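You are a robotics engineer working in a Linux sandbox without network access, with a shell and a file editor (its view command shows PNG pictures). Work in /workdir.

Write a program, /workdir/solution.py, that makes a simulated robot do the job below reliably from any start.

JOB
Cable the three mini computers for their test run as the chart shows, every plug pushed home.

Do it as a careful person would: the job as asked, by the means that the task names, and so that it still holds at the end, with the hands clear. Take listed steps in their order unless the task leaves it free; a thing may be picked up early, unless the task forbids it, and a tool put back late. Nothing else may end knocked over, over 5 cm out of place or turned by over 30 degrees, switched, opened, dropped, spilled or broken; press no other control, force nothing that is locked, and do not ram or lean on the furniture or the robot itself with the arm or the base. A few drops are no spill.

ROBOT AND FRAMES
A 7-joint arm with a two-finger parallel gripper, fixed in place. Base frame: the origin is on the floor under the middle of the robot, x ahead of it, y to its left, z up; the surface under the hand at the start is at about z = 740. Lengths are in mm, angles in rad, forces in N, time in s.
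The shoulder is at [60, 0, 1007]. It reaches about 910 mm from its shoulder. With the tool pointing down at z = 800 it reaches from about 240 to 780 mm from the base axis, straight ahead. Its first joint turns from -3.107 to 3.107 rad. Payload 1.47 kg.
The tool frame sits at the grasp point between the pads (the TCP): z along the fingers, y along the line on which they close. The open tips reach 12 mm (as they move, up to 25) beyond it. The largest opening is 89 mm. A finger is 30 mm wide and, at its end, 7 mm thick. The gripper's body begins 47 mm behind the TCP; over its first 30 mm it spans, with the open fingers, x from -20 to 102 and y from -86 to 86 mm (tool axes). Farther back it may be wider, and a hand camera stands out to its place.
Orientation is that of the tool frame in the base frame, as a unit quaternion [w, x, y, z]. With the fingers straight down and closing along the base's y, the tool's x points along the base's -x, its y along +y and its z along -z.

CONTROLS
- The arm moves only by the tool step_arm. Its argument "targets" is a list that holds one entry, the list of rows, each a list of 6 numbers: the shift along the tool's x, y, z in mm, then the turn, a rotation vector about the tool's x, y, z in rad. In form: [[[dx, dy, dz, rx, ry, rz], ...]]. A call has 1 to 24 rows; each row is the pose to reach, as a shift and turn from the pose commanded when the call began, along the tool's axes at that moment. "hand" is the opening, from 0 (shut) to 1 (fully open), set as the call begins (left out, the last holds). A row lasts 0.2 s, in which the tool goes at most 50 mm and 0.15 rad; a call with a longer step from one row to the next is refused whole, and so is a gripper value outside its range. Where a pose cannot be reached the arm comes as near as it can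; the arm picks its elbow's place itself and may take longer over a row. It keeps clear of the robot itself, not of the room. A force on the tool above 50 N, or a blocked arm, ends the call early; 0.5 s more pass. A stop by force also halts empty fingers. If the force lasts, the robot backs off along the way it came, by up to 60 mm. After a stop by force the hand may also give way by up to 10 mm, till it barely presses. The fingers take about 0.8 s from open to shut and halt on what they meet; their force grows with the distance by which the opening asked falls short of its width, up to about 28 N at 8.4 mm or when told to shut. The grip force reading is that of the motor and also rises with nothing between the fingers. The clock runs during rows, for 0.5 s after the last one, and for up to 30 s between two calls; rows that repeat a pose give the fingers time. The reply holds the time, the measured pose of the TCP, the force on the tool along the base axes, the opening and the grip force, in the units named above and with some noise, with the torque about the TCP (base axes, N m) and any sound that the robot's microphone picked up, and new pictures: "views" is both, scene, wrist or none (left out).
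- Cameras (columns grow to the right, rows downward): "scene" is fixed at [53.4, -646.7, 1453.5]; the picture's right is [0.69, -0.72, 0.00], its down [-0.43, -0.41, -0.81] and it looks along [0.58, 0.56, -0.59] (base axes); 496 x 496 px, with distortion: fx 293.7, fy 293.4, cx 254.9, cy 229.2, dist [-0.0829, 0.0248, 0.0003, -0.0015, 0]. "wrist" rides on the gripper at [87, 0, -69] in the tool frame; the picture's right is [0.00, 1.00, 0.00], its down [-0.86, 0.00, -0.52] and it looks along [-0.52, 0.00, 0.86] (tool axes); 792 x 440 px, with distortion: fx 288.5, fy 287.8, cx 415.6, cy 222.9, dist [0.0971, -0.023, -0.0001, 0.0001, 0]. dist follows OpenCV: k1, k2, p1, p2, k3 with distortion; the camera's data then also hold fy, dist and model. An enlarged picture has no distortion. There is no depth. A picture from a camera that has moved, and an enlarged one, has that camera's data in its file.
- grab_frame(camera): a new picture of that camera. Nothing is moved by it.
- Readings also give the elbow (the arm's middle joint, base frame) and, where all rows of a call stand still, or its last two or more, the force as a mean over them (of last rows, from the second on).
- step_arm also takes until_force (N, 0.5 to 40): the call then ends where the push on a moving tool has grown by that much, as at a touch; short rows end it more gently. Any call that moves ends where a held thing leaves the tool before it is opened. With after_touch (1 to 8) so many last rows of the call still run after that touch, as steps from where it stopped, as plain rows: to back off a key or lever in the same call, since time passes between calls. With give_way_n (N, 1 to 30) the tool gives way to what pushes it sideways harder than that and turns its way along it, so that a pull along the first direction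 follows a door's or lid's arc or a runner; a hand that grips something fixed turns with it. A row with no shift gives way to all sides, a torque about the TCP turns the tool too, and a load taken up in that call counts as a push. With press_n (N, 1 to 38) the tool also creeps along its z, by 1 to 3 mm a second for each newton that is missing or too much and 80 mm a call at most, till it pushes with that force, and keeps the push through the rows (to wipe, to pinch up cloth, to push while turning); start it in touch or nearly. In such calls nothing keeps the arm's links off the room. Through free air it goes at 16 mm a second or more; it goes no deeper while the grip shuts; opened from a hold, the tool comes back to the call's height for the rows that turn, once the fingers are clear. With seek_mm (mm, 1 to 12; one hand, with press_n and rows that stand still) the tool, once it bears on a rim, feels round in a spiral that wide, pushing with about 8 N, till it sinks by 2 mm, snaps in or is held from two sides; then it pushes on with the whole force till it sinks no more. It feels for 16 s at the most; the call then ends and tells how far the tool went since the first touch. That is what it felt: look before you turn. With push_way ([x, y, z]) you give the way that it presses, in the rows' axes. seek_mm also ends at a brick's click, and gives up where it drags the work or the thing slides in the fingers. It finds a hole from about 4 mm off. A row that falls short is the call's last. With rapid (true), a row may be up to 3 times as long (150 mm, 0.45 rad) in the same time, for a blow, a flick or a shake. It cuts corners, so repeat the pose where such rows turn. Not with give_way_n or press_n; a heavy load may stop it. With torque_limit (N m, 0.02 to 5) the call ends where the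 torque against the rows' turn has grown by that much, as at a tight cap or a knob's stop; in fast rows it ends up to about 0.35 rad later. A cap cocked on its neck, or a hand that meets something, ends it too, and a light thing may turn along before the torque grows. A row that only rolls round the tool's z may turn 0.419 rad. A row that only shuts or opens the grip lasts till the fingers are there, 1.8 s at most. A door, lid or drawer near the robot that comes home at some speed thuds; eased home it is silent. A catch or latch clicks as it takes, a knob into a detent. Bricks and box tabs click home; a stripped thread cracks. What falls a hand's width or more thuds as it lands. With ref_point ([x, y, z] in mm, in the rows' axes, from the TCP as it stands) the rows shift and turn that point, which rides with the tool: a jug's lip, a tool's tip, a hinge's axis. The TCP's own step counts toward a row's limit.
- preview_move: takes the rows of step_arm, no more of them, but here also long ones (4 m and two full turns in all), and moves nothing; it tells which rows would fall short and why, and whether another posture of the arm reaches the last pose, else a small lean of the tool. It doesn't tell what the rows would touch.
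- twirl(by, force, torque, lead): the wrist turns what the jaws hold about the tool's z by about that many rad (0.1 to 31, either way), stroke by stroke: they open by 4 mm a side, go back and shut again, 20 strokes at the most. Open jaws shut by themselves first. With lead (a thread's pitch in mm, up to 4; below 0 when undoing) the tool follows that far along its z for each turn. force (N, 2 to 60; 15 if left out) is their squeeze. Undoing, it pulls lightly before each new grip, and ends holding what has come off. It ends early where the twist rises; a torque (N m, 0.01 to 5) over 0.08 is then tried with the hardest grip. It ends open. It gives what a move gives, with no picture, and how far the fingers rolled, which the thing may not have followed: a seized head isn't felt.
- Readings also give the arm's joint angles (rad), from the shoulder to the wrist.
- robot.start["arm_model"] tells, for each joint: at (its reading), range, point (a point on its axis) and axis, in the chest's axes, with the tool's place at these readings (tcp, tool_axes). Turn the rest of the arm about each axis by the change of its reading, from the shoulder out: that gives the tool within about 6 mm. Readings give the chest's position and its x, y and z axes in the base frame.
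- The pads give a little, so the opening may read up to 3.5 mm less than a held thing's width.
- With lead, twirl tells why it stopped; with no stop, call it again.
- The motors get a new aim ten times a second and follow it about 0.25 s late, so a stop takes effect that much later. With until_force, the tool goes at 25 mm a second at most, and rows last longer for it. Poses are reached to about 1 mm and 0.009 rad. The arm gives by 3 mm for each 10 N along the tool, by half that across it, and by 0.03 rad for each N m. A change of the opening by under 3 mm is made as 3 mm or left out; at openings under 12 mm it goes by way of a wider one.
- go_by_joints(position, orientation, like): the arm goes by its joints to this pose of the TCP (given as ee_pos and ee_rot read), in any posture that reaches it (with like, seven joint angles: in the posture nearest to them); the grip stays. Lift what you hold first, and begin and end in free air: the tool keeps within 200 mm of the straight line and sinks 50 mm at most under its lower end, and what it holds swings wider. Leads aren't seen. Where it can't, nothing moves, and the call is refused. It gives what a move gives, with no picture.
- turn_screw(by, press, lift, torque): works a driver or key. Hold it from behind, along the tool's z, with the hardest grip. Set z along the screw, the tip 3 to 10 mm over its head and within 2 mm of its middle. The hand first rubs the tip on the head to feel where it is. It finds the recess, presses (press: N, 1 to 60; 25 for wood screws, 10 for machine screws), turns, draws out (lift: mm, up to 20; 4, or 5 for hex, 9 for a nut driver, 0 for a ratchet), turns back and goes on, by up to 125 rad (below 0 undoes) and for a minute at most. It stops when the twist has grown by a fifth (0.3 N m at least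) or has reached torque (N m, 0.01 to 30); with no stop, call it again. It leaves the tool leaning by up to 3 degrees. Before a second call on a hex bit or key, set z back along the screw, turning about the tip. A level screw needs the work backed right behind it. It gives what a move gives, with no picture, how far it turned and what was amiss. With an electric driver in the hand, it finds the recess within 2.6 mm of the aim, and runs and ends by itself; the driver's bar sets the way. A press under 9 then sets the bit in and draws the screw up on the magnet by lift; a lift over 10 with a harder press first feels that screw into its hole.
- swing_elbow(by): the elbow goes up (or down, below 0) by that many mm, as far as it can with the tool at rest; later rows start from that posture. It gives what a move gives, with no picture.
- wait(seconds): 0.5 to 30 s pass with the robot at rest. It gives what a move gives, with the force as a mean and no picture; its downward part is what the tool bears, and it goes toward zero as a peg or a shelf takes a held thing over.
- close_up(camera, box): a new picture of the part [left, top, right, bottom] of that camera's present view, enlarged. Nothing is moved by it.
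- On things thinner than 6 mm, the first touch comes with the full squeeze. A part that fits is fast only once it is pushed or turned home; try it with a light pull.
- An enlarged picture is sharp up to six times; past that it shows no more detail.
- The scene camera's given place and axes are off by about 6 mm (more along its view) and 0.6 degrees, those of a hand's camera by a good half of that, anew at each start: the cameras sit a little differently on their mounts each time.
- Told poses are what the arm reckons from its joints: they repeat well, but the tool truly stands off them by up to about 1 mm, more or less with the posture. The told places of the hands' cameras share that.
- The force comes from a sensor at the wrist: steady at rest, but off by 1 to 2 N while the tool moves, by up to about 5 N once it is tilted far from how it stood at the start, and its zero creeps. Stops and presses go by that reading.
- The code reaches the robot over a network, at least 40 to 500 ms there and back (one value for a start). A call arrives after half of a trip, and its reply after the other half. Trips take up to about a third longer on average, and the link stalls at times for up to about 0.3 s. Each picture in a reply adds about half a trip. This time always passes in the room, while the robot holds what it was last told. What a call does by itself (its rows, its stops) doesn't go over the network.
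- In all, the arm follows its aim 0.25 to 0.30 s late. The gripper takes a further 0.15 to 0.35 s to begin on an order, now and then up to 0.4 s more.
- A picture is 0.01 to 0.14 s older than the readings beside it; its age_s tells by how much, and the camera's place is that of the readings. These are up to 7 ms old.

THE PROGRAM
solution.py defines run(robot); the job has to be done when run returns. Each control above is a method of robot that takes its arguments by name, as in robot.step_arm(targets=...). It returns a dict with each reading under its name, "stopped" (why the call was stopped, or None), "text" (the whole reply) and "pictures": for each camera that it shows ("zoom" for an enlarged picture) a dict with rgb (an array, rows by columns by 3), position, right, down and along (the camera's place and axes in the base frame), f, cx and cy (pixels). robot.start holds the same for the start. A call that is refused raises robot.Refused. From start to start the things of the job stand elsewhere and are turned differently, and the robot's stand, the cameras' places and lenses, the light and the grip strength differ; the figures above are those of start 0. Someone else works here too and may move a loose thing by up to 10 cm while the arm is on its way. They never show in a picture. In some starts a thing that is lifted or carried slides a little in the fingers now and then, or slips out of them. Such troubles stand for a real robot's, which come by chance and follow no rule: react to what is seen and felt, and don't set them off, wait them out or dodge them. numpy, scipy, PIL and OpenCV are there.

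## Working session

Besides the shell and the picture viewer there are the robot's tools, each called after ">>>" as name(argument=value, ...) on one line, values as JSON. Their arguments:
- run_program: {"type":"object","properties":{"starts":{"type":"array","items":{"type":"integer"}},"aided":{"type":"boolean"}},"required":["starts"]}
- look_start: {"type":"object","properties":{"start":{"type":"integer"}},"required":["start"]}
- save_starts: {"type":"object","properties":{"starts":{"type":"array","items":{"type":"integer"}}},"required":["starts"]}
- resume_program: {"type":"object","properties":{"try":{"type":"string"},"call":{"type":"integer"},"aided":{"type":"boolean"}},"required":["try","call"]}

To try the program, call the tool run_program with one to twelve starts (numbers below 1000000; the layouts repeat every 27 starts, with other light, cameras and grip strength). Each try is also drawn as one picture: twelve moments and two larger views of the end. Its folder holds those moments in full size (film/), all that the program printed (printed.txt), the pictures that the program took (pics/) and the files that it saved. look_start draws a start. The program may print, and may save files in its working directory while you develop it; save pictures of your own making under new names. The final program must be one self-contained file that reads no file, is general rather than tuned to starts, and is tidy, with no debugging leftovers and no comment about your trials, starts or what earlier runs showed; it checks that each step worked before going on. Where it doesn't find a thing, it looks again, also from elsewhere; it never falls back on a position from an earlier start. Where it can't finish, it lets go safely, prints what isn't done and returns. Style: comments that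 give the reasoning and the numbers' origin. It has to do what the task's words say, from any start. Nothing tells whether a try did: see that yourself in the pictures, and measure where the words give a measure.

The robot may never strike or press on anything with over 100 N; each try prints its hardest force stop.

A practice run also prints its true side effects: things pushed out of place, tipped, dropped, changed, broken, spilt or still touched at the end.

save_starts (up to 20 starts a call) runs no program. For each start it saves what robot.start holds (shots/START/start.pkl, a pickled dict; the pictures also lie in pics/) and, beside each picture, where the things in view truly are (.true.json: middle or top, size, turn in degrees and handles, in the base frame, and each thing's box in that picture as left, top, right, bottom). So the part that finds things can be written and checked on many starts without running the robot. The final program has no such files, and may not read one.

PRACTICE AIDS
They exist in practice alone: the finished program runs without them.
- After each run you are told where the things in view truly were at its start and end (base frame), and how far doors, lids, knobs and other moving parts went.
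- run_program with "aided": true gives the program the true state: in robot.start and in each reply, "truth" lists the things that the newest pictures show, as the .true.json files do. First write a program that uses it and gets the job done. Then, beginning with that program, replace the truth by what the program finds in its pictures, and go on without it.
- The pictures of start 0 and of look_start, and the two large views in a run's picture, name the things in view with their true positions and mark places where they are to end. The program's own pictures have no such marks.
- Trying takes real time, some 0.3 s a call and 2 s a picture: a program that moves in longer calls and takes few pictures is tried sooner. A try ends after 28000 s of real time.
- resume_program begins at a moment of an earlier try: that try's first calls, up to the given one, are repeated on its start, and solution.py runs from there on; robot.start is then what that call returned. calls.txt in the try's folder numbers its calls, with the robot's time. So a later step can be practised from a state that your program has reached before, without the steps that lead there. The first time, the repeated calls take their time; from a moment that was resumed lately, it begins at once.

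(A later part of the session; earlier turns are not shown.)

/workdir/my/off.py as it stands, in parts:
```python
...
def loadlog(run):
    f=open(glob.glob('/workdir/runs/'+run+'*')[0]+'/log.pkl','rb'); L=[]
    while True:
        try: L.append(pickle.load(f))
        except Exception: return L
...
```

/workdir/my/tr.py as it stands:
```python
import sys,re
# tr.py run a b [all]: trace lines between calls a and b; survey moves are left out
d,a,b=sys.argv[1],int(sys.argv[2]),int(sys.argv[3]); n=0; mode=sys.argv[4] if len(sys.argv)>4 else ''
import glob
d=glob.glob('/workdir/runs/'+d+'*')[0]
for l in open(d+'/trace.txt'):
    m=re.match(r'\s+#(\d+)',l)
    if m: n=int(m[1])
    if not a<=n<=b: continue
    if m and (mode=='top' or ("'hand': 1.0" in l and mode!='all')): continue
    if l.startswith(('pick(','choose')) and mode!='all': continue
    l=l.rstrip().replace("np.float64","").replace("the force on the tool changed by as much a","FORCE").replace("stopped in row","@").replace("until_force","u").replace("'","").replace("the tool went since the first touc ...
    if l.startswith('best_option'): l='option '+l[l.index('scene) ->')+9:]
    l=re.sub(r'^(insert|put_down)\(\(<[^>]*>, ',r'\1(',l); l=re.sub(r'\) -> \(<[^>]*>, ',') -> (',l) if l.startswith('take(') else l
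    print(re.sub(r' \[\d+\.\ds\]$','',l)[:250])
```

```bash
cd /workdir/my; sed -i 's/    print(re.sub(r. \\\[/    l=re.sub(r"stops so far.*","",l)\n&/' tr.py; python3 tr.py 012_start33 470 571 | grep -v "go_b\|^push_home" | cut -c1-130 | awk '{ $1=$1; print }' | sed 's/ j [-0-9.]* [-0-9.]*//' | head -90
```

```text
#470 1044s {u: 5.0} [573.4, -284.0, 807.8] F [1.0, -0.5, 0.2] op 28.3
#471 1045s {u: 5.0} [573.2, -284.9, 808.5] F [0.9, -0.2, 0.0] op 28.3
#472 1046s {u: 5.0} [574.7, -284.9, 810.0] F [1.0, -0.1, 0.3] op 28.3
#473 1047s {u: 5.0} [574.0, -284.8, 809.0] F [1.1, -0.5, 0.3] op 28.3
#474 1048s {hand: 0.1} [574.1, -284.8, 809.0] F [1.1, -0.2, 0.3] op 8.7
#475 1052s {u: 3.5} [585.3, -285.2, 809.0] F [0.3, -0.7, 0.0] op 8.7 @ 11: the force on the tool changed by as muc
#476 1053s {} [585.7, -285.1, 809.2] F [-6.9, 0.0, 0.0] op 8.7
#477 1054s {} [586.1, -285.2, 809.6] F [-15.1, -0.5, 0.9] op 8.7
#478 1056s {} [586.5, -285.0, 810.0] F [-23.1, -0.7, 0.4] op 8.7
#479 1058s {} [586.9, -285.0, 810.2] F [-29.4, -0.9, -1.1] op 8.7
#480 1059s {} [587.2, -285.0, 810.4] F [-36.6, -1.7, 0.1] op 8.7
#481 1060s {} [587.3, -285.0, 810.4] F [-37.1, -1.0, 0.9] op 8.7
#482 1063s {} [585.8, -285.7, 809.5] F [-11.4, 4.6, 3.6] op 9.2
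#483 1065s {} [585.2, -285.4, 809.2] F [0.1, -0.1, -0.2] op 8.7
#484 1066s {hand: 0.22} [585.2, -285.4, 809.3] F [0.9, -0.3, 0.2] op 20.0
#485 1068s {u: 5.0} [579.0, -286.0, 845.4] F [0.9, -0.4, 0.1] op 20.0
press_again(HUB C) -> None
#487 1071s {} [579.6, -286.8, 900.2] F [1.0, 0.0, 0.2] op 88.8
#490 1076s {hand: 0.31} [569.7, 170.7, 857.8] F [1.0, -0.6, 0.5] op 28.1
#491 1079s {u: 5.0} [569.6, 172.0, 808.4] F [0.9, -0.1, 0.0] op 28.1
#492 1080s {hand: 0.1} [569.7, 171.9, 808.5] F [1.0, -0.2, 0.2] op 8.1
#493 1084s {u: 3.5} [585.1, 171.2, 809.2] F [0.3, -0.3, 0.1] op 8.5 @ 13: the force on the tool changed by as much
#494 1085s {} [585.6, 171.2, 809.4] F [-7.2, -1.4, 0.1] op 8.5
#495 1086s {} [585.6, 171.0, 809.5] F [-14.4, 0.7, -0.1] op 8.5
#496 1088s {} [586.0, 171.0, 809.8] F [-23.0, 0.6, 2.3] op 8.5
#497 1089s {} [586.6, 171.1, 810.6] F [-29.8, -0.4, -1.3] op 8.5
#498 1090s {} [586.9, 171.0, 810.7] F [-36.3, 1.0, 0.4] op 8.5
#499 1092s {} [586.9, 171.1, 810.7] F [-38.7, -0.6, 1.1] op 8.5
#500 1094s {} [585.4, 171.2, 810.2] F [-7.6, -2.4, 0.0] op 8.5
#501 1096s {} [585.1, 171.1, 810.0] F [-2.5, 0.3, 1.3] op 8.5
#502 1097s {} [584.2, 171.4, 810.3] F [1.3, -1.2, 0.7] op 8.5
#503 1098s {hand: 0.22} [584.1, 171.5, 809.8] F [0.9, -0.1, -0.1] op 20.5
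#504 1100s {u: 5.0} [578.2, 171.1, 844.9] F [1.0, 0.0, 0.3] op 20.5
press_again(RED NET) -> None
#506 1103s {} [578.6, 171.5, 900.2] F [0.8, -0.1, 0.4] op 88.8
#509 1116s {hand: 0.31} [574.8, 375.1, 861.0] F [1.0, 0.0, 0.2] op 27.6
#510 1119s {u: 5.0} [573.2, 376.0, 809.4] F [0.9, -0.3, 0.8] op 27.6
#511 1121s {hand: 0.1} [573.4, 375.8, 808.4] F [0.5, -1.1, 0.7] op 9.7
#512 1123s {u: 3.5} [585.1, 376.1, 810.0] F [0.6, -0.5, 0.4] op 9.7 @ 10: the force on the tool changed by as much
#513 1125s {} [585.5, 376.1, 810.3] F [-7.6, -0.9, 2.3] op 9.7
#514 1126s {} [585.9, 375.8, 811.3] F [-14.6, 0.0, 0.3] op 9.7
#515 1128s {} [586.2, 375.8, 811.5] F [-22.8, -0.8, 0.5] op 9.7
#516 1130s {} [586.4, 375.7, 811.8] F [-30.1, 0.3, -0.4] op 9.7
#517 1131s {} [586.7, 375.8, 812.0] F [-39.6, -0.9, 1.5] op 9.7
#518 1135s {} [585.1, 376.4, 810.4] F [-5.7, -4.5, 2.8] op 9.7
#519 1136s {} [584.9, 376.2, 810.2] F [-2.2, -2.8, 1.6] op 9.7
#520 1137s {} [584.8, 376.4, 810.2] F [0.4, -2.3, 0.2] op 9.7
#521 1138s {hand: 0.22} [584.5, 377.6, 810.4] F [0.7, -0.1, 0.2] op 19.6
#522 1140s {u: 5.0} [578.1, 377.5, 845.6] F [0.8, -0.2, -0.1] op 19.6
press_again(MONITOR VIDEO) -> None
#524 1144s {} [578.3, 377.2, 899.5] F [0.9, -0.2, 0.0] op 88.8
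#527 1151s {hand: 0.31} [573.2, -27.9, 858.4] F [1.0, -0.5, 0.0] op 28.1
#528 1154s {u: 5.0} [573.5, -27.9, 809.0] F [1.0, -0.4, 0.4] op 28.1
#529 1155s {hand: 0.1} [573.3, -27.7, 809.0] F [0.5, -0.7, 0.1] op 8.1
#530 1158s {u: 3.5} [585.1, -27.7, 809.2] F [0.2, -0.3, -0.5] op 8.5 @ 11: the force on the tool changed by as muc
#531 1159s {} [585.4, -27.5, 809.2] F [-6.3, -1.1, -0.1] op 8.5
#532 1161s {} [585.8, -27.7, 809.2] F [-14.5, -0.5, 0.0] op 8.5
#533 1162s {} [586.1, -27.6, 809.5] F [-22.1, -1.8, 1.0] op 8.5
#534 1164s {} [586.5, -27.7, 810.3] F [-27.7, -0.9, 0.3] op 8.5
#535 1165s {} [586.8, -27.7, 810.5] F [-35.5, -0.7, 0.2] op 8.5
#536 1166s {} [586.9, -27.7, 810.6] F [-37.6, -0.4, -1.2] op 8.5
#537 1169s {} [585.6, -27.9, 809.6] F [-10.7, -0.9, 3.6] op 8.5
#538 1170s {} [585.2, -27.9, 809.5] F [-1.5, -0.2, -1.1] op 8.5
#539 1172s {hand: 0.22} [586.5, -27.4, 810.7] F [1.0, -0.2, 0.2] op 20.5
#540 1174s {u: 5.0} [580.5, -27.5, 844.8] F [1.1, -0.2, -0.1] op 20.5
press_again(GREEN 12V) -> None
#542 1176s {} [579.5, -28.3, 899.9] F [1.0, -0.4, 0.0] op 88.8
#545 1188s {hand: 0.31} [573.9, -247.8, 857.6] F [1.0, -0.3, 0.0] op 28.3
#546 1190s {u: 5.0} [573.9, -248.2, 809.5] F [0.6, -0.3, 0.2] op 28.3
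#547 1191s {u: 5.0} [574.0, -249.4, 808.8] F [0.7, 0.0, 0.2] op 28.3
#548 1193s {hand: 0.1} [574.3, -249.0, 809.3] F [0.3, 0.1, 0.2] op 9.2
#549 1196s {u: 3.5} [584.9, -250.1, 808.3] F [0.3, -0.2, -0.3] op 9.2 @ 11: the force on the tool changed by as mu
#550 1197s {} [585.5, -249.4, 809.5] F [-7.5, -0.5, -0.2] op 9.2
#551 1199s {} [585.9, -249.2, 809.5] F [-13.7, -1.1, -0.5] op 9.2
#552 1200s {} [586.5, -249.7, 810.1] F [-22.4, -0.5, 1.0] op 9.2
#553 1202s {} [586.8, -249.7, 810.5] F [-29.1, -0.3, -0.3] op 9.2
#554 1203s {} [587.0, -249.7, 810.6] F [-34.8, -0.8, -0.6] op 9.2
#555 1205s {} [587.1, -249.7, 810.7] F [-37.0, -1.5, 1.4] op 9.2
#556 1206s {} [587.2, -249.7, 810.8] F [-36.1, -2.2, 0.1] op 9.2
#557 1207s {} [587.3, -249.8, 810.8] F [-36.6, -0.5, 1.3] op 9.2
#558 1209s {} [587.4, -249.5, 811.6] F [-3.2, 0.7, 1.8] op 9.2 @ 3: the arm was blocked (hand on something out
#559 1211s {} [587.6, -249.4, 811.7] F [-10.7, 0.1, -0.1] op 9.2
#560 1212s {} [587.9, -249.3, 811.9] F [-17.9, -0.7, 0.4] op 8.7
#561 1214s {} [588.2, -249.4, 811.9] F [-25.0, -1.1, -1.0] op 8.7
#562 1215s {} [588.4, -249.5, 812.0] F [-31.2, -0.9, -1.3] op 8.7
#563 1216s {} [588.7, -249.5, 812.1] F [-37.6, -0.5, 1.8] op 8.7
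#564 1220s {} [587.8, -250.2, 811.6] F [-10.1, 4.0, 2.7] op 9.2
#565 1221s {} [587.4, -250.2, 811.5] F [-1.5, 1.1, 0.0] op 9.2
#566 1222s {hand: 0.0} [587.4, -250.0, 811.4] F [0.3, 0.3, 0.2] op 8.1
#567 1224s {u: 25} [572.1, -250.5, 811.2] F [0.8, -0.3, -0.2] op 0.0 @ 6: the held thing left the tool; the comman
```

```bash
cd /workdir/my; cat > ins.py <<'E'
# per insertion: position relative to the settled front pose (depth of nose) / force at each step
from off import *
import re
for run in sys.argv[1:]:
  for d in sorted(glob.glob('/workdir/runs/'+run+'*')):
    L=loadlog(os.path.basename(d)); print(d[14:]); DZ=[]
    for i,(n,kw,r) in enumerate(L):
        if kw.get('until_force')==3.5 and L[i-1][2]['finger_force']>20:
            p0=np.array(L[i-1][2]['ee_pos']); f0=np.array(L[i-1][2]['force']); s=''; j=i; at=None; top=0
            while j<len(L) and 'hand' not in L[j][1] and L[j][1].get('until_force')!=5:
                r=L[j][2]; p=np.array(r['ee_pos'])-p0; F=np.array(r['force'])-f0; snap='snap' in r['text'].partition('heard')[2][:20]
                if at is None: s+=' %s%.1f/%.0f%s'%('S(%.1f,%.1f)'%(p[1],p[2]) if 'seek_mm' in L[j][1] else '',p[0]-10,-F[0],'*'*snap if abs(F[1])<4 or snap else 'c')
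                if snap: at=j
                j+=1
            DZ.append(p)
            if os.environ.get('ALL') or at is None or 'S' in s or at-i>7: print('%4d y%5.0f op%.0f end %s |'%(i,p0[1],r['opening'],(p-(10,0,0)).round(1)),s)
    print('   mean',np.mean(DZ,0)[1:],'sd',np.std(DZ,0)[1:])
E
ALL=1 python3 ins.py 012; python3 tr.py 012_start28 505 602 | grep  "u: 3.5\|press_again\|blocked\|unplug\|hand: 0.0\|u: 25" | cut -c1-140; python3 - <<'E'
from off import *
L=loadlog('012_start33'); print(L[558][2]['stopped'], L[558][1]['targets'][0][-1])
E
```

```text
012_start28
  48 y  347 op15 end [12.4  0.9  0. ] |  3.9/-1 4.4/4 7.1/8 9.5/10 11.6/10*
  74 y  220 op15 end [12.7  0.4 -0.5] |  3.6/-1 3.8/5 6.8/8 8.2/11 8.3/15 12.2/16*
 102 y  311 op15 end [11.7  0.1  0. ] |  3.8/-2 4.9/4 6.9/8 9.3/10 11.8/10*
 127 y   93 op15 end [12.5  0.8 -0.5] |  2.5/-2 3.8/3 6.2/6 7.9/10 10.0/9 12.8/11*
 158 y -201 op12 end [6.8 0.7 0. ] |  -0.9/1 0.1/5 2.1/11 3.0/13 6.9/14*
 188 y   21 op12 end [ 8.9  0.5 -0.4] |  1.1/-0 2.0/6 3.9/9 5.2/13 9.2/12*
 219 y  275 op15 end [12.4  1.2 -0.4] |  1.5/0 3.0/5 6.2/6 7.3/11 9.1/11 10.1/14 12.8/18*
 250 y  -34 op15 end [12.7  0.5 -0.5] |  2.8/-1 3.8/4 6.3/6 8.1/10 10.0/11 10.8/15 12.7/17*
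 281 y  424 op21 end [ 7.9  0.7 -0.9] |  -0.8/-0 1.1/6 3.3/10 6.3/10 8.1/10*
 310 y   58 op21 end [5.5 0.3 1.2] |  -1.7/-1 -0.8/7 1.5/11 3.1/11 5.2/12*
 342 y -165 op12 end [7.8 0.5 0. ] |  0.8/-1 1.6/5 3.1/9 5.6/11 7.4/11*
 369 y  148 op12 end [ 8.2  0.3 -0.2] |  2.3/-4 2.5/4 4.1/8 7.1/8 8.4/11*
 395 y -237 op12 end [8.1 0.8 0.3] |  0.5/1 1.9/5 3.3/12 4.3/14 7.2/15 8.9/21*
 470 y -106 op12 end [8.6 0.3 0.1] |  1.0/-1 2.2/5 3.4/10 4.6/14 9.0/12*
   mean [ 0.57 -0.13] sd [0.28 0.48]
012_start33
  45 y  299 op15 end [12.2 -0.8 -0.6] |  3.0/-2 4.4/4 6.6/7 9.1/10 11.1/12*
  70 y  171 op15 end [11.4 -0.1 -0.8] |  1.8/-1 3.6/4 5.8/7 7.9/11 8.0/16 11.3/13*
 100 y  263 op15 end [12.  -0.9 -0.6] |  1.5/-1 3.4/4 5.9/6 7.6/10 9.7/12 10.6/14 12.4/18*
 131 y   45 op15 end [11.6 -0.5  0. ] |  1.2/0 2.9/4 5.8/6 7.2/11 8.1/12 9.8/12 10.3/14 12.3/18*
 163 y  227 op15 end [12.4 -0.4 -0.5] |  2.2/-0 3.7/4 6.7/7 8.3/11 8.4/15 12.2/14*
 190 y  -82 op15 end [11.5 -1.1 -0.8] |  0.7/0 2.2/4 5.3/5 6.4/11 8.4/10 9.1/15 11.9/17*
 221 y  376 op21 end [ 7.6 -0.4 -0.6] |  -1.6/0 1.0/4 3.0/10 5.7/10 7.8/11*
 252 y    8 op21 end [6.6 0.1 2.3] |  -2.1/0 -1.0/6 0.1/11 1.2/16 1.2/1c 1.0/-1 1.0/9 2.1/15 2.6/22 7.1/21*
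 287 y -213 op12 end [ 7.9 -0.4 -0.6] |  1.2/-1 2.1/5 3.6/8 6.8/9 8.2/11*
 312 y  100 op12 end [ 9.1 -0.1  0. ] |  1.1/1 2.3/7 4.2/10 5.4/14 9.1/12*
 337 y -249 op12 end [ 8.  -0.5 -0.7] |  0.3/-1 0.7/6 2.3/11 3.1/15 2.7/4c 2.6/-1 2.8/7 3.4/16 4.5/20 8.5/19*
 372 y  -27 op12 end [ 7.9 -0.3  0.4] |  0.1/0 0.6/6 2.3/9 3.1/14 4.4/20 7.9/19*
 400 y -285 op12 end [ 8.2 -1.  -1. ] |  1.1/-1 1.6/6 3.2/10 4.3/14 7.5/15*
 444 y -154 op12 end [ 8.6 -0.7 -0.5] |  1.6/1 2.6/6 4.5/10 6.4/12 8.2/12*
   mean [-0.51 -0.29] sd [0.34 0.8 ]
#511 1163s {} [586.9, -236.2, 809.8] F [-2.3, 0.3, 1.7] op 8.4 j -0.255 2.641  @ 3: the arm was blocked (hand on something out 
#519 1177s {hand: 0.0} [586.9, -236.6, 810.1] F [-2.5, 1.8, 0.8] op 8.4 j -0.253 2.628   
#520 1179s {u: 25} [571.6, -236.8, 813.6] F [15.0, -0.6, -3.8] op 4.0 j -0.253 2.606   
unplug(HUB C, (<black [ 604.2 -237.   746. ] y0 p0 r0 s0.90 >, [-29.1  -0.   24.1], 0.08)) -> None
press_again(HUB C) -> None
#536 1214s {u: 3.5} [585.0, 424.5, 808.3] F [-1.8, 0.2, 1.2] op 8.4 j 0.518 -2.288  @ 11: the force on the tool changed by as much  
press_again(MONITOR VIDEO) -> None
#556 1250s {u: 3.5} [580.1, 21.6, 808.4] F [-2.3, -0.5, 1.8] op 9.2 j -0.091 -3.04  @ 7: FORCE 
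#565 1264s {} [587.0, 20.6, 815.1] F [-2.5, -0.5, 0.2] op 9.2 j -0.096 -3.044  @ 3: the arm was blocked (hand on something out 
#573 1277s {hand: 0.0} [586.6, 22.0, 814.9] F [-2.5, -0.4, 1.0] op 0.0 j -0.099 -3.037   
#574 1278s {u: 25} [580.1, 22.3, 815.0] F [-0.8, 0.1, 0.5] op 0.0 j -0.103 -3.037  @ 3: the held thing left the tool; the commande 
unplug(GREEN 12V, (<black [609.3  22.8 746. ] y0 p0 r0 s0.90 >, [-29.1  -0.   24.1], 0.08)) -> None
press_again(GREEN 12V) -> None
#584 1301s {u: 3.5} [584.9, 220.4, 808.1] F [-1.3, 0.3, 0.8] op 9.7 j 0.243 -2.609  @ 13: the force on the tool changed by as much  
#597 1322s {hand: 0.0} [584.9, 220.4, 808.5] F [-2.6, 1.0, 1.0] op 8.4 j 0.23 -2.609   
#598 1324s {u: 25} [565.5, 219.8, 809.5] F [0.7, -0.3, 1.8] op 0.0 j 0.234 -2.588  @ 8: the held thing left the tool; the commande 
unplug(RED NET, (<red [596.3 220.2 746.5] y0 p0 r0 s0.90 >, [-29.1  -0.   24.1], 0.08)) -> None
press_again(RED NET) -> None
stopped in row 3: the arm was blocked (hand on something outside); the commanded pose is now the measured one [-2.618611777880261, 0.2156918095294032, -2.2622156269596263, 0.0, 0.0, 0.0]
```

```bash
cd /workdir/my && ls src && wc -l src/*.py
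```

```text
a_head.py
b_view.py
c_rail.py
d_scene.py
e_arm.py
f_grasp.py
g_job.py
  151 src/a_head.py
  124 src/b_view.py
  149 src/c_rail.py
  251 src/d_scene.py
  124 src/e_arm.py
   76 src/f_grasp.py
  602 src/g_job.py
 1477 total
```

```bash
cd /workdir/my && cat src/a_head.py src/b_view.py src/c_rail.py
```

```text
"""Cable three mini computers as their test chart shows.

All lengths are in mm and all places in the robot's base frame.  The sockets
face the robot along -x; "left" is +y.
"""
import contextlib
import itertools
import re
from collections import Counter, namedtuple

import cv2
import numpy as np
from scipy import ndimage
from scipy.optimize import least_squares
from scipy.spatial import cKDTree
from scipy.spatial.transform import Rotation

# ---------------------------------------------------------------- the equipment

# Catalogue sizes: body width and height, nose length, half size of the socket's mouth.
Kind = namedtuple("Kind", "width height nose mouth")
NET = Kind(15.0, 13.0, 12.0, (6.5, 4.6))
VIDEO = Kind(21.0, 12.0, 8.0, (7.7, 2.9))
POWER = Kind(12.0, 12.0, 8.0, (3.4, 3.4))
BODY = 28.0          # length of every plug's body
BOOT = 12.0          # the tapered sleeve behind the body
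CORD_RADIUS = 2.25

# Pixel classes.  A lead is known by its colour.
UNKNOWN, BENCH, YELLOW, RED, GREEN, BLUE, BLACK = range(7)
COLOURS = (YELLOW, RED, GREEN, BLUE, BLACK)
KIND = {YELLOW: VIDEO, RED: NET, GREEN: NET, BLUE: NET, BLACK: POWER}
CORD_LENGTH = {YELLOW: 430.0, RED: 390.0, GREEN: 390.0, BLUE: 390.0, BLACK: 390.0}   # boot to boot

# The boxes on the rail: their middles, measured along the rail from the green
# computer, and their sockets from left to right.
COMPUTER = (("NET", NET), ("VIDEO", VIDEO), ("12V", POWER))
BOXES = {
    "MONITOR": (367.3, (("VIDEO", VIDEO),)),
    "NETWORK": (254.3, (("1", NET), ("2", NET), ("3", NET))),
    "RED": (127.1, COMPUTER),
    "GREEN": (0.0, COMPUTER),
    "BLUE": (-127.1, COMPUTER),
    "HUB": (-258.1, (("A", POWER), ("B", POWER), ("C", POWER))),
}
PITCH = 36.0         # from socket to socket within a box
SOCKET_HEIGHT = 47.0  # above the bench
BOX_BOTTOM, BOX_TOP = -22.0, 27.0   # from the sockets' height

Socket = namedtuple("Socket", "box along kind")
SOCKETS = {f"{box} {label}": Socket(box, middle + PITCH * ((len(row) - 1) / 2 - i), kind)
           for box, (middle, row) in BOXES.items() for i, (label, kind) in enumerate(row)}

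# The chart on the wall, each line with its left socket first.
Link = namedtuple("Link", "colour left right")
CHART = (
    Link(YELLOW, "MONITOR VIDEO", "GREEN VIDEO"),
    Link(RED, "NETWORK 1", "RED NET"),
    Link(GREEN, "NETWORK 2", "GREEN NET"),
    Link(BLUE, "NETWORK 3", "BLUE NET"),
    Link(BLACK, "RED 12V", "HUB A"),
    Link(BLACK, "GREEN 12V", "HUB B"),
    Link(BLACK, "BLUE 12V", "HUB C"),
)


# ---------------------------------------------------------------- geometry

def unit(v):
    return v / (np.linalg.norm(v, axis=-1, keepdims=True) + 1e-12)


def wrap(angle):
    return (angle + np.pi) % (2 * np.pi) - np.pi


def heading(yaw):
    return np.stack([np.cos(yaw), np.sin(yaw), np.zeros_like(yaw)], -1)


def frame(yaw, pitch=0.0, roll=0.0):
    """Axes (columns) of a thing that points along yaw with its nose up by pitch."""
    return Rotation.from_euler("ZYX", [yaw, -pitch, roll]).as_matrix()


def tool_frame(yaw=0.0, tilt=0.0, roll=0.0):
    """Fingers down and tilted forward, with the camera behind them."""
    return frame(yaw, tilt, roll) @ np.diag([-1.0, 1.0, -1.0])


def turn(rotation_vector):
    return Rotation.from_rotvec(rotation_vector).as_matrix()


def told_pose(reply):
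    w, x, y, z = reply["ee_rot"]
    return np.array(reply["ee_pos"], float), Rotation.from_quat([x, y, z, w]).as_matrix()


def lattice(*axes):
    return np.stack(np.meshgrid(*axes, indexing="ij"), -1)


class ArmModel:
    """The arm's geometry, and the small errors of its joints' zeros and of its camera's mount."""

    def __init__(self, start):
        model = start["arm_model"]
        chest, origin = np.array(start["chest axes"]).T, np.array(start["chest position"])
        self.zero = np.array(model["at"])
        self.limits = np.array(model["range"]).T
        self.points = np.array(model["point"]) @ chest.T + origin
        self.axes = unit(np.array(model["axis"]) @ chest.T)
        self.tcp, self.tool = chest @ model["tcp"] + origin, chest @ np.array(model["tool_axes"]).T
        self.errors = np.zeros(13)   # seven joints; the camera's shift and turn in the tool's axes

    def forward(self, joints):
        """The tool's place and axes, and its shift and turn per radian of each joint."""
        axes, shift, points, spins = np.eye(3), np.zeros(3), [], []
        for point, axis, step in zip(self.points, self.axes, turn(self.axes * (joints - self.zero)[:, None])):
            points.append(axes @ point + shift)
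            spins.append(axes @ axis)
            shift, axes = shift + axes @ (point - step @ point), axes @ step
        tcp = axes @ self.tcp + shift
        return tcp, axes @ self.tool, np.c_[np.cross(spins, tcp - np.array(points)), spins].T

    def inverse(self, tcp, tool, joints):
        """Joint angles near the given ones that reach the pose, or None."""
        low, high = self.limits[0] + 0.08, self.limits[1] - 0.08
        scale = np.array([1, 1, 1, 200, 200, 200])     # a radian counts as 200 mm
        joints = np.array(joints, float)
        for _ in range(60):
            place, axes, jacobian = self.forward(joints)
            miss = np.r_[tcp - place, Rotation.from_matrix(tool @ axes.T).as_rotvec()] * scale
            if np.linalg.norm(miss) < 0.3:
                return joints
            jacobian = jacobian * scale[:, None]
            for _ in range(3):
                step = jacobian.T @ np.linalg.solve(jacobian @ jacobian.T + 25 * np.eye(6), miss)
                stuck = ((joints <= low) & (step < 0)) | ((joints >= high) & (step > 0))
                if not stuck.any():
                    break
                jacobian[:, stuck] = 0
            joints = np.clip(joints + step * min(1, 0.3 / (abs(step).max() + 1e-9)), low, high)
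        return None

    def true_pose(self, told, jacobian):
        error = jacobian @ self.errors[:7]
        return told[0] + error[:3], turn(error[3:]) @ told[1]


# ---------------------------------------------------------------- pictures

# What the wide-open fingers hide, as (y, z) in the tool's plane x = 0, with a margin.
FINGER_OUTLINE = ((51, 34), (68, 34), (70, -12), (110, -50), (0, -50), (0, -26), (35, -26), (35, 3))


class View:
    """One picture of the wrist camera, freed of distortion."""

    def __init__(self, reply, model, camera="wrist"):
        picture = reply["pictures"][camera]
        self.told = tcp, tool = told_pose(reply)
        self.jacobian = model.forward(np.array(reply["joint angles"]))[2]
        self.seat = (np.array(picture["position"], float) - tcp) @ tool
        self.aim = Rotation.from_matrix([picture[k] for k in ("right", "down", "along")]).as_matrix() @ tool
        # The told centre counts from a pixel's corner, OpenCV from its middle.
        self.K = np.array([[picture["f"], 0, picture["cx"] - 0.5],
                           [0, picture.get("fy", picture["f"]), picture["cy"] - 0.5], [0, 0, 1]])
        rgb = np.ascontiguousarray(picture["rgb"])
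        self.size = rgb.shape[1::-1]
        u, v = cv2.initUndistortRectifyMap(self.K, np.array(picture.get("dist", [0.0] * 5), float),
                                           None, self.K, self.size, cv2.CV_32FC1)
        self.rgb = cv2.remap(rgb, u, v, cv2.INTER_CUBIC, borderMode=cv2.BORDER_REPLICATE)
        self.inside = (u > 1) & (u < self.size[0] - 2) & (v > 1) & (v < self.size[1] - 2)
        self.labels = None
        self.correct(model)

    def correct(self, model):
        self.tcp, self.tool = model.true_pose(self.told, self.jacobian)
        self.position = self.tcp + self.tool @ (self.seat + model.errors[7:10])
        self.matrix = self.K @ self.aim @ (self.tool @ turn(model.errors[10:])).T

    def project(self, points):
        h = (points - self.position) @ self.matrix.T
        return h[..., :2] / np.maximum(h[..., 2:], 1e-3)

    def rays(self, pixels):
        pixels = np.asarray(pixels, float)
        return np.concatenate([pixels, np.ones_like(pixels[..., :1])], -1) @ np.linalg.inv(self.matrix).T

    def at_height(self, pixels, z):
        rays = self.rays(pixels)
        return self.position + rays * (z - self.position[2]) / np.minimum(rays[..., 2:], -1e-3)

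    def sample(self, image, points, interpolation=cv2.INTER_LINEAR):
        """The image's values at a two-dimensional array of points in space."""
        return cv2.remap(image, self.project(points).astype(np.float32), None, interpolation)

    def unhidden(self):
        """Pixels that show the room and not the open fingers."""
        mask = self.inside.astype(np.uint8)
        for side in (1, -1):
            outline = np.array([(0, side * y, z) for y, z in FINGER_OUTLINE]) @ self.tool.T + self.tcp
            cv2.fillPoly(mask, [self.project(outline).round().astype(np.int32)], 0)
        return mask > 0

    def label(self, rail):
        """Class the pixels that look at the bench in front of the rail."""
        pixels = lattice(np.arange(self.size[1]), np.arange(self.size[0]))[..., ::-1]
        ground = self.at_height(pixels, rail.bench)
        # Farther than 450 mm a cord is under three pixels wide.
        usable = self.unhidden() & (np.linalg.norm(ground - self.position, axis=-1) < 450)
        usable &= ground[..., 0] < rail.face(0) + 70
        for share in (0, 0.1, 0.2, 0.3):
            usable &= ~rail.covers(ground + share * (self.position - ground), 3)
        self.labels = np.zeros(usable.shape, np.uint8)
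        on_bench = usable & (ground[..., 0] > rail.face(0) - rail.DEPTH)
        if on_bench.sum() < 1000:
            return self
        self.labels[:] = classify(self.rgb, on_bench) * usable
        return self


def square(size):
    return np.ones((size, size), np.uint8)


def grown(mask, pixels):
    return cv2.dilate(mask.astype(np.uint8), square(2 * pixels + 1)) > 0


def classify(rgb, on_bench):
    """Class each pixel as bench or as a lead's colour, judging by the bench around it."""
    image = cv2.GaussianBlur(rgb.astype(np.float32), (0, 0), 0.5) + 1
    image /= bench_tint(image[on_bench][::3])
    light = cv2.morphologyEx(cv2.GaussianBlur(image.min(-1), (0, 0), 2), cv2.MORPH_CLOSE, square(61))
    image /= cv2.GaussianBlur(light, (0, 0), 6)[..., None]
    r, g, b = cv2.split(image)
    weakest = image.min(-1)      # low on every lead, whatever its colour
    hue, saturation, value = cv2.split(cv2.cvtColor(image, cv2.COLOR_RGB2HSV))
    peak = cv2.dilate(saturation * (saturation * value > 0.15), square(5))
    coloured = (peak > 0.36) & (saturation > np.maximum(0.6 * peak, 0.27))
    by_hue = np.array([RED, YELLOW, GREEN, BLUE, RED], np.uint8)[np.digitize(hue, (25, 85, 180, 290))]
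    # A contact shadow can be as dark as a black lead, but it keeps the bench's tint, against
    # which black plastic is a fifth bluer.  A far cord is paler, but a thin sharp line.
    shade = g - 2.2 * np.clip(cv2.GaussianBlur(b / r, (0, 0), 0.8) - 1, 0, 0.2)
    thin = cv2.morphologyEx(weakest, cv2.MORPH_BLACKHAT, square(7)) > 0.3
    black = ((shade < 0.29) | thin) & (g < 0.7) & ~grown(coloured, 2)
    black = ndimage.binary_opening(black, square(2))
    labels = np.where(coloured, by_hue, np.where(black, BLACK, BENCH)).astype(np.uint8)
    # Blur mixes light, not pixel values: a lead's edge is where half the bench's light is reached.
    linear = np.minimum(weakest, 1.1) ** 2.2
    bright, dark = cv2.dilate(linear, square(5)), cv2.erode(linear, square(5))
    fringe = (linear < (bright + dark) / 2) & (bright > dark + 0.35)
    for _ in range(2):
        wider = cv2.dilate(labels, cv2.getStructuringElement(cv2.MORPH_CROSS, (3, 3)))
        labels = np.where((labels == BENCH) & fringe, wider, labels)
    return labels


def bench_tint(pixels):
    """The bench's colour, from pixels that mostly show it."""
    usual = np.median(pixels, 0)
    if usual.max() < 248:
        return usual / usual[1]
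    # Overexposed: only the soft shadows keep the tint.  They are the most yellow of the pale pixels.
    pale = pixels[(pixels.max(1) < 250) & (pixels.min(1) > 0.72 * pixels.max(1)) & (pixels[:, 1] > 170)]
    if len(pale) < 10:
        return np.ones(3, np.float32)
    yellowness = pale[:, 0] / pale[:, 2]
    shadows = pale[yellowness >= np.percentile(yellowness, 60)]
    return np.median(shadows / shadows[:, 1:2], 0)


# ---------------------------------------------------------------- the rail

FACE_STEP = 0.5      # mm per pixel in straightened pictures of the boxes' faces


def face_grid(half_y, half_z):
    z, y = np.meshgrid(np.arange(-half_z, half_z + 0.01, FACE_STEP),
                       np.arange(-half_y, half_y + 0.01, FACE_STEP), indexing="ij")
    return y, z


def mouth_distance(kind, y, z):
    """Signed distance from the rim of a socket."""
    if kind is POWER:
        return np.hypot(y, z) - kind.mouth[0]
    return np.maximum(abs(y) - kind.mouth[0], abs(z) - kind.mouth[1])


def match_face(view, centre, distance, span, rim_only):
    """Find sockets (given as distances from their rims) near centre: (likeness, place)."""
    half_z, half_y = (np.array(distance.shape) - 1) * FACE_STEP / 2
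    ends = centre + np.outer((-1, 1), (0, half_y - 4, 0))
    rays = ends - view.position
    # Range squared over depth is the blur across the face: beyond 650 over two mm per pixel.
    if (np.sum(rays ** 2, 1) > 650 * rays[:, 0]).any():
        return 0.0, centre
    if not view.sample(view.inside.astype(np.uint8), ends[None]).all():
        return 0.0, centre
    y, z = face_grid(half_y + span, half_z + span)
    image = view.sample(view.rgb, centre + np.stack([0 * y, y, z], -1)).max(-1).astype(np.float32)
    if rim_only:     # on the dark boxes only the bright rim stands out
        model = np.exp(-(distance / 0.8) ** 2 / 2).astype(np.float32)
        image = cv2.GaussianBlur(image, (0, 0), 0.7)
        model, image = (a - cv2.GaussianBlur(a, (0, 0), 3) for a in (model, image))
    else:
        model = cv2.GaussianBlur(np.clip(distance / FACE_STEP + 0.5, 0, 1).astype(np.float32), (0, 0), 1.5)
    score = cv2.matchTemplate(image, model, cv2.TM_CCOEFF_NORMED)
    j, i = np.unravel_index(score.argmax(), score.shape)
    if not (0 < j < score.shape[0] - 1 and 0 < i < score.shape[1] - 1):
        return 0.0, centre
    shift = [k + 0.5 * (a - c) / (a - 2 * b + c - 1e-9)
             for k, (a, b, c) in ((i, score[j, i - 1:i + 2]), (j, score[j - 1:j + 2, i]))]
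    return score[j, i], centre + np.r_[0, np.array(shift) * FACE_STEP - span]


class Rail:
    """Where the row of boxes stands, and the bench under it."""
    ENDS = -353.0, 445.0     # of the rail, from the green computer
    DEPTH = 405.0    # from the sockets to the bench's front edge

    def __init__(self, x, y, bench):
        # Middle of the green computer's sockets, the rail's slopes in x and z, each box's own shift.
        self.state = np.r_[x, y, bench + SOCKET_HEIGHT, np.zeros(2 + len(BOXES))]
        self.bench = bench

    @classmethod
    def find(cls, view, bench):
        """A first guess from the lower edge of the green computer, the largest green patch."""
        hue, saturation, _ = cv2.split(cv2.cvtColor(view.rgb, cv2.COLOR_RGB2HSV))
        green = ((hue > 45) & (hue < 85) & (saturation > 90) & view.unhidden()).astype(np.uint8)
        count, patches, stats, _ = cv2.connectedComponentsWithStats(
            cv2.morphologyEx(green, cv2.MORPH_OPEN, np.ones((7, 7), np.uint8)))
        for k in 1 + np.argsort(-stats[1:count, cv2.CC_STAT_AREA])[:3]:
            points = view.at_height(np.argwhere(patches == k)[:, ::-1], bench + SOCKET_HEIGHT + BOX_BOTTOM)
            x = np.percentile(points[:, 0], 1)
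            edge = points[points[:, 0] < x + 15, 1]
            if 85 < np.ptp(edge) < 150:      # the box is 116 wide
                return cls(x, (edge.min() + edge.max()) / 2, bench)
        return None

    def place(self, box, along):
        x, y, z, slope_x, slope_z = self.state[:5]
        shift = self.state[5 + list(BOXES).index(box)]
        return np.array([x + slope_x * along, y + along + shift, z + slope_z * along])

    def socket(self, name):
        return self.place(*SOCKETS[name][:2])

    def face(self, y):
        return self.state[0] + self.state[3] * (y - self.state[1])

    def covers(self, points, margin):
        """Are these points in the rail or its boxes, or nearer to them than margin?"""
        along = points[..., 1] - self.state[1]
        return ((points[..., 0] > self.face(points[..., 1]) - margin) & (points[..., 2] < self.state[2] + BOX_TOP + margin)
                & (along > self.ENDS[0] - margin) & (along < self.ENDS[1] + margin))

    def shell(self):
        """Points on the front, top and right end of the rail; its foot runs on past the hub."""
        along, heights = np.arange(*self.ENDS, 4), (2, 8, 14, 25, 38, 50, 62, 74)
        hub_end = BOXES["HUB"][0] - 60
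        points = np.concatenate([part.reshape(-1, 3) for part in (
            lattice((0,), along, heights), lattice((12, 24, 36, 48, 60), along[::2], (74,)),
            lattice(np.arange(4, 60, 4), (self.ENDS[0], hub_end), heights))])
        points = points[(points[:, 1] >= hub_end) | (points[:, 2] <= 25)] + (0, self.state[1], self.bench)
        points[:, 0] += self.face(points[:, 1])
        return points

    def sight_socket(self, view, name, span):
        """Where this view shows the socket on the face, or None."""
        box, _, kind = SOCKETS[name]
        dark = box in ("MONITOR", "NETWORK")
        likeness, place = match_face(view, self.socket(name), mouth_distance(kind, *face_grid(11, 8)), span, dark)
        return place if likeness > (0.45 if dark else 0.7) else None

    def sight_box(self, view, box, span):
        middle, row = BOXES[box]
        y, z = face_grid(50, 9)
        distance = np.min([mouth_distance(kind, y - PITCH * (1 - i), z) for i, (_, kind) in enumerate(row)], 0)
        likeness, place = match_face(view, self.place(box, middle), distance, span, False)
        return place if likeness > 0.55 else None

    def adjust(self, sightings, model):
        """Fit the rail and the arm's errors together to the sightings; the median miss in px."""
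        # Joints err by a few mrad, the mount by some 4 mm and 0.4 degrees; the boxes are clamped, and level.
        spread = np.r_[[0.003] * 7, [4] * 3, [0.008] * 3, 30, 30, 10, 0.02, 0.0002, [0.3] * len(BOXES)]
        expected = np.r_[np.zeros(13), self.state[:3], np.zeros(len(self.state) - 3)]

        def misses(x):
            model.errors, self.state = x[:13].copy(), x[13:].copy()
            out = []
            for view, seen in sightings.items():
                view.correct(model)
                out += [view.project(self.place(box, along)) - pixel for box, along, pixel in seen]
            return np.ravel(out)

        best = least_squares(lambda x: np.r_[misses(x) / 0.4, (x - expected) / spread],
                             np.r_[model.errors, self.state], loss="soft_l1", x_scale=spread).x
        return np.median(abs(misses(best)))

    def calibrate(self, views, model):
        """First by whole boxes, then by single sockets.  True if the views came to agree."""
        for span in (16, 4, 2.5):
            sightings = {}
            for view in views:
                view.correct(model)
                if span > 10:
                    seen = [(box, BOXES[box][0], self.sight_box(view, box, span))
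                            for box in ("RED", "GREEN", "BLUE", "HUB")]
                else:
                    seen = [(s.box, s.along, self.sight_socket(view, name, span)) for name, s in SOCKETS.items()]
                sightings[view] = [(box, along, view.project(p)) for box, along, p in seen if p is not None]
            if sum(len(seen) > 0 for seen in sightings.values()) < 4:
                return False
            miss = self.adjust(sightings, model)
        self.bench = self.state[2] - SOCKET_HEIGHT
        return miss < 0.5
```

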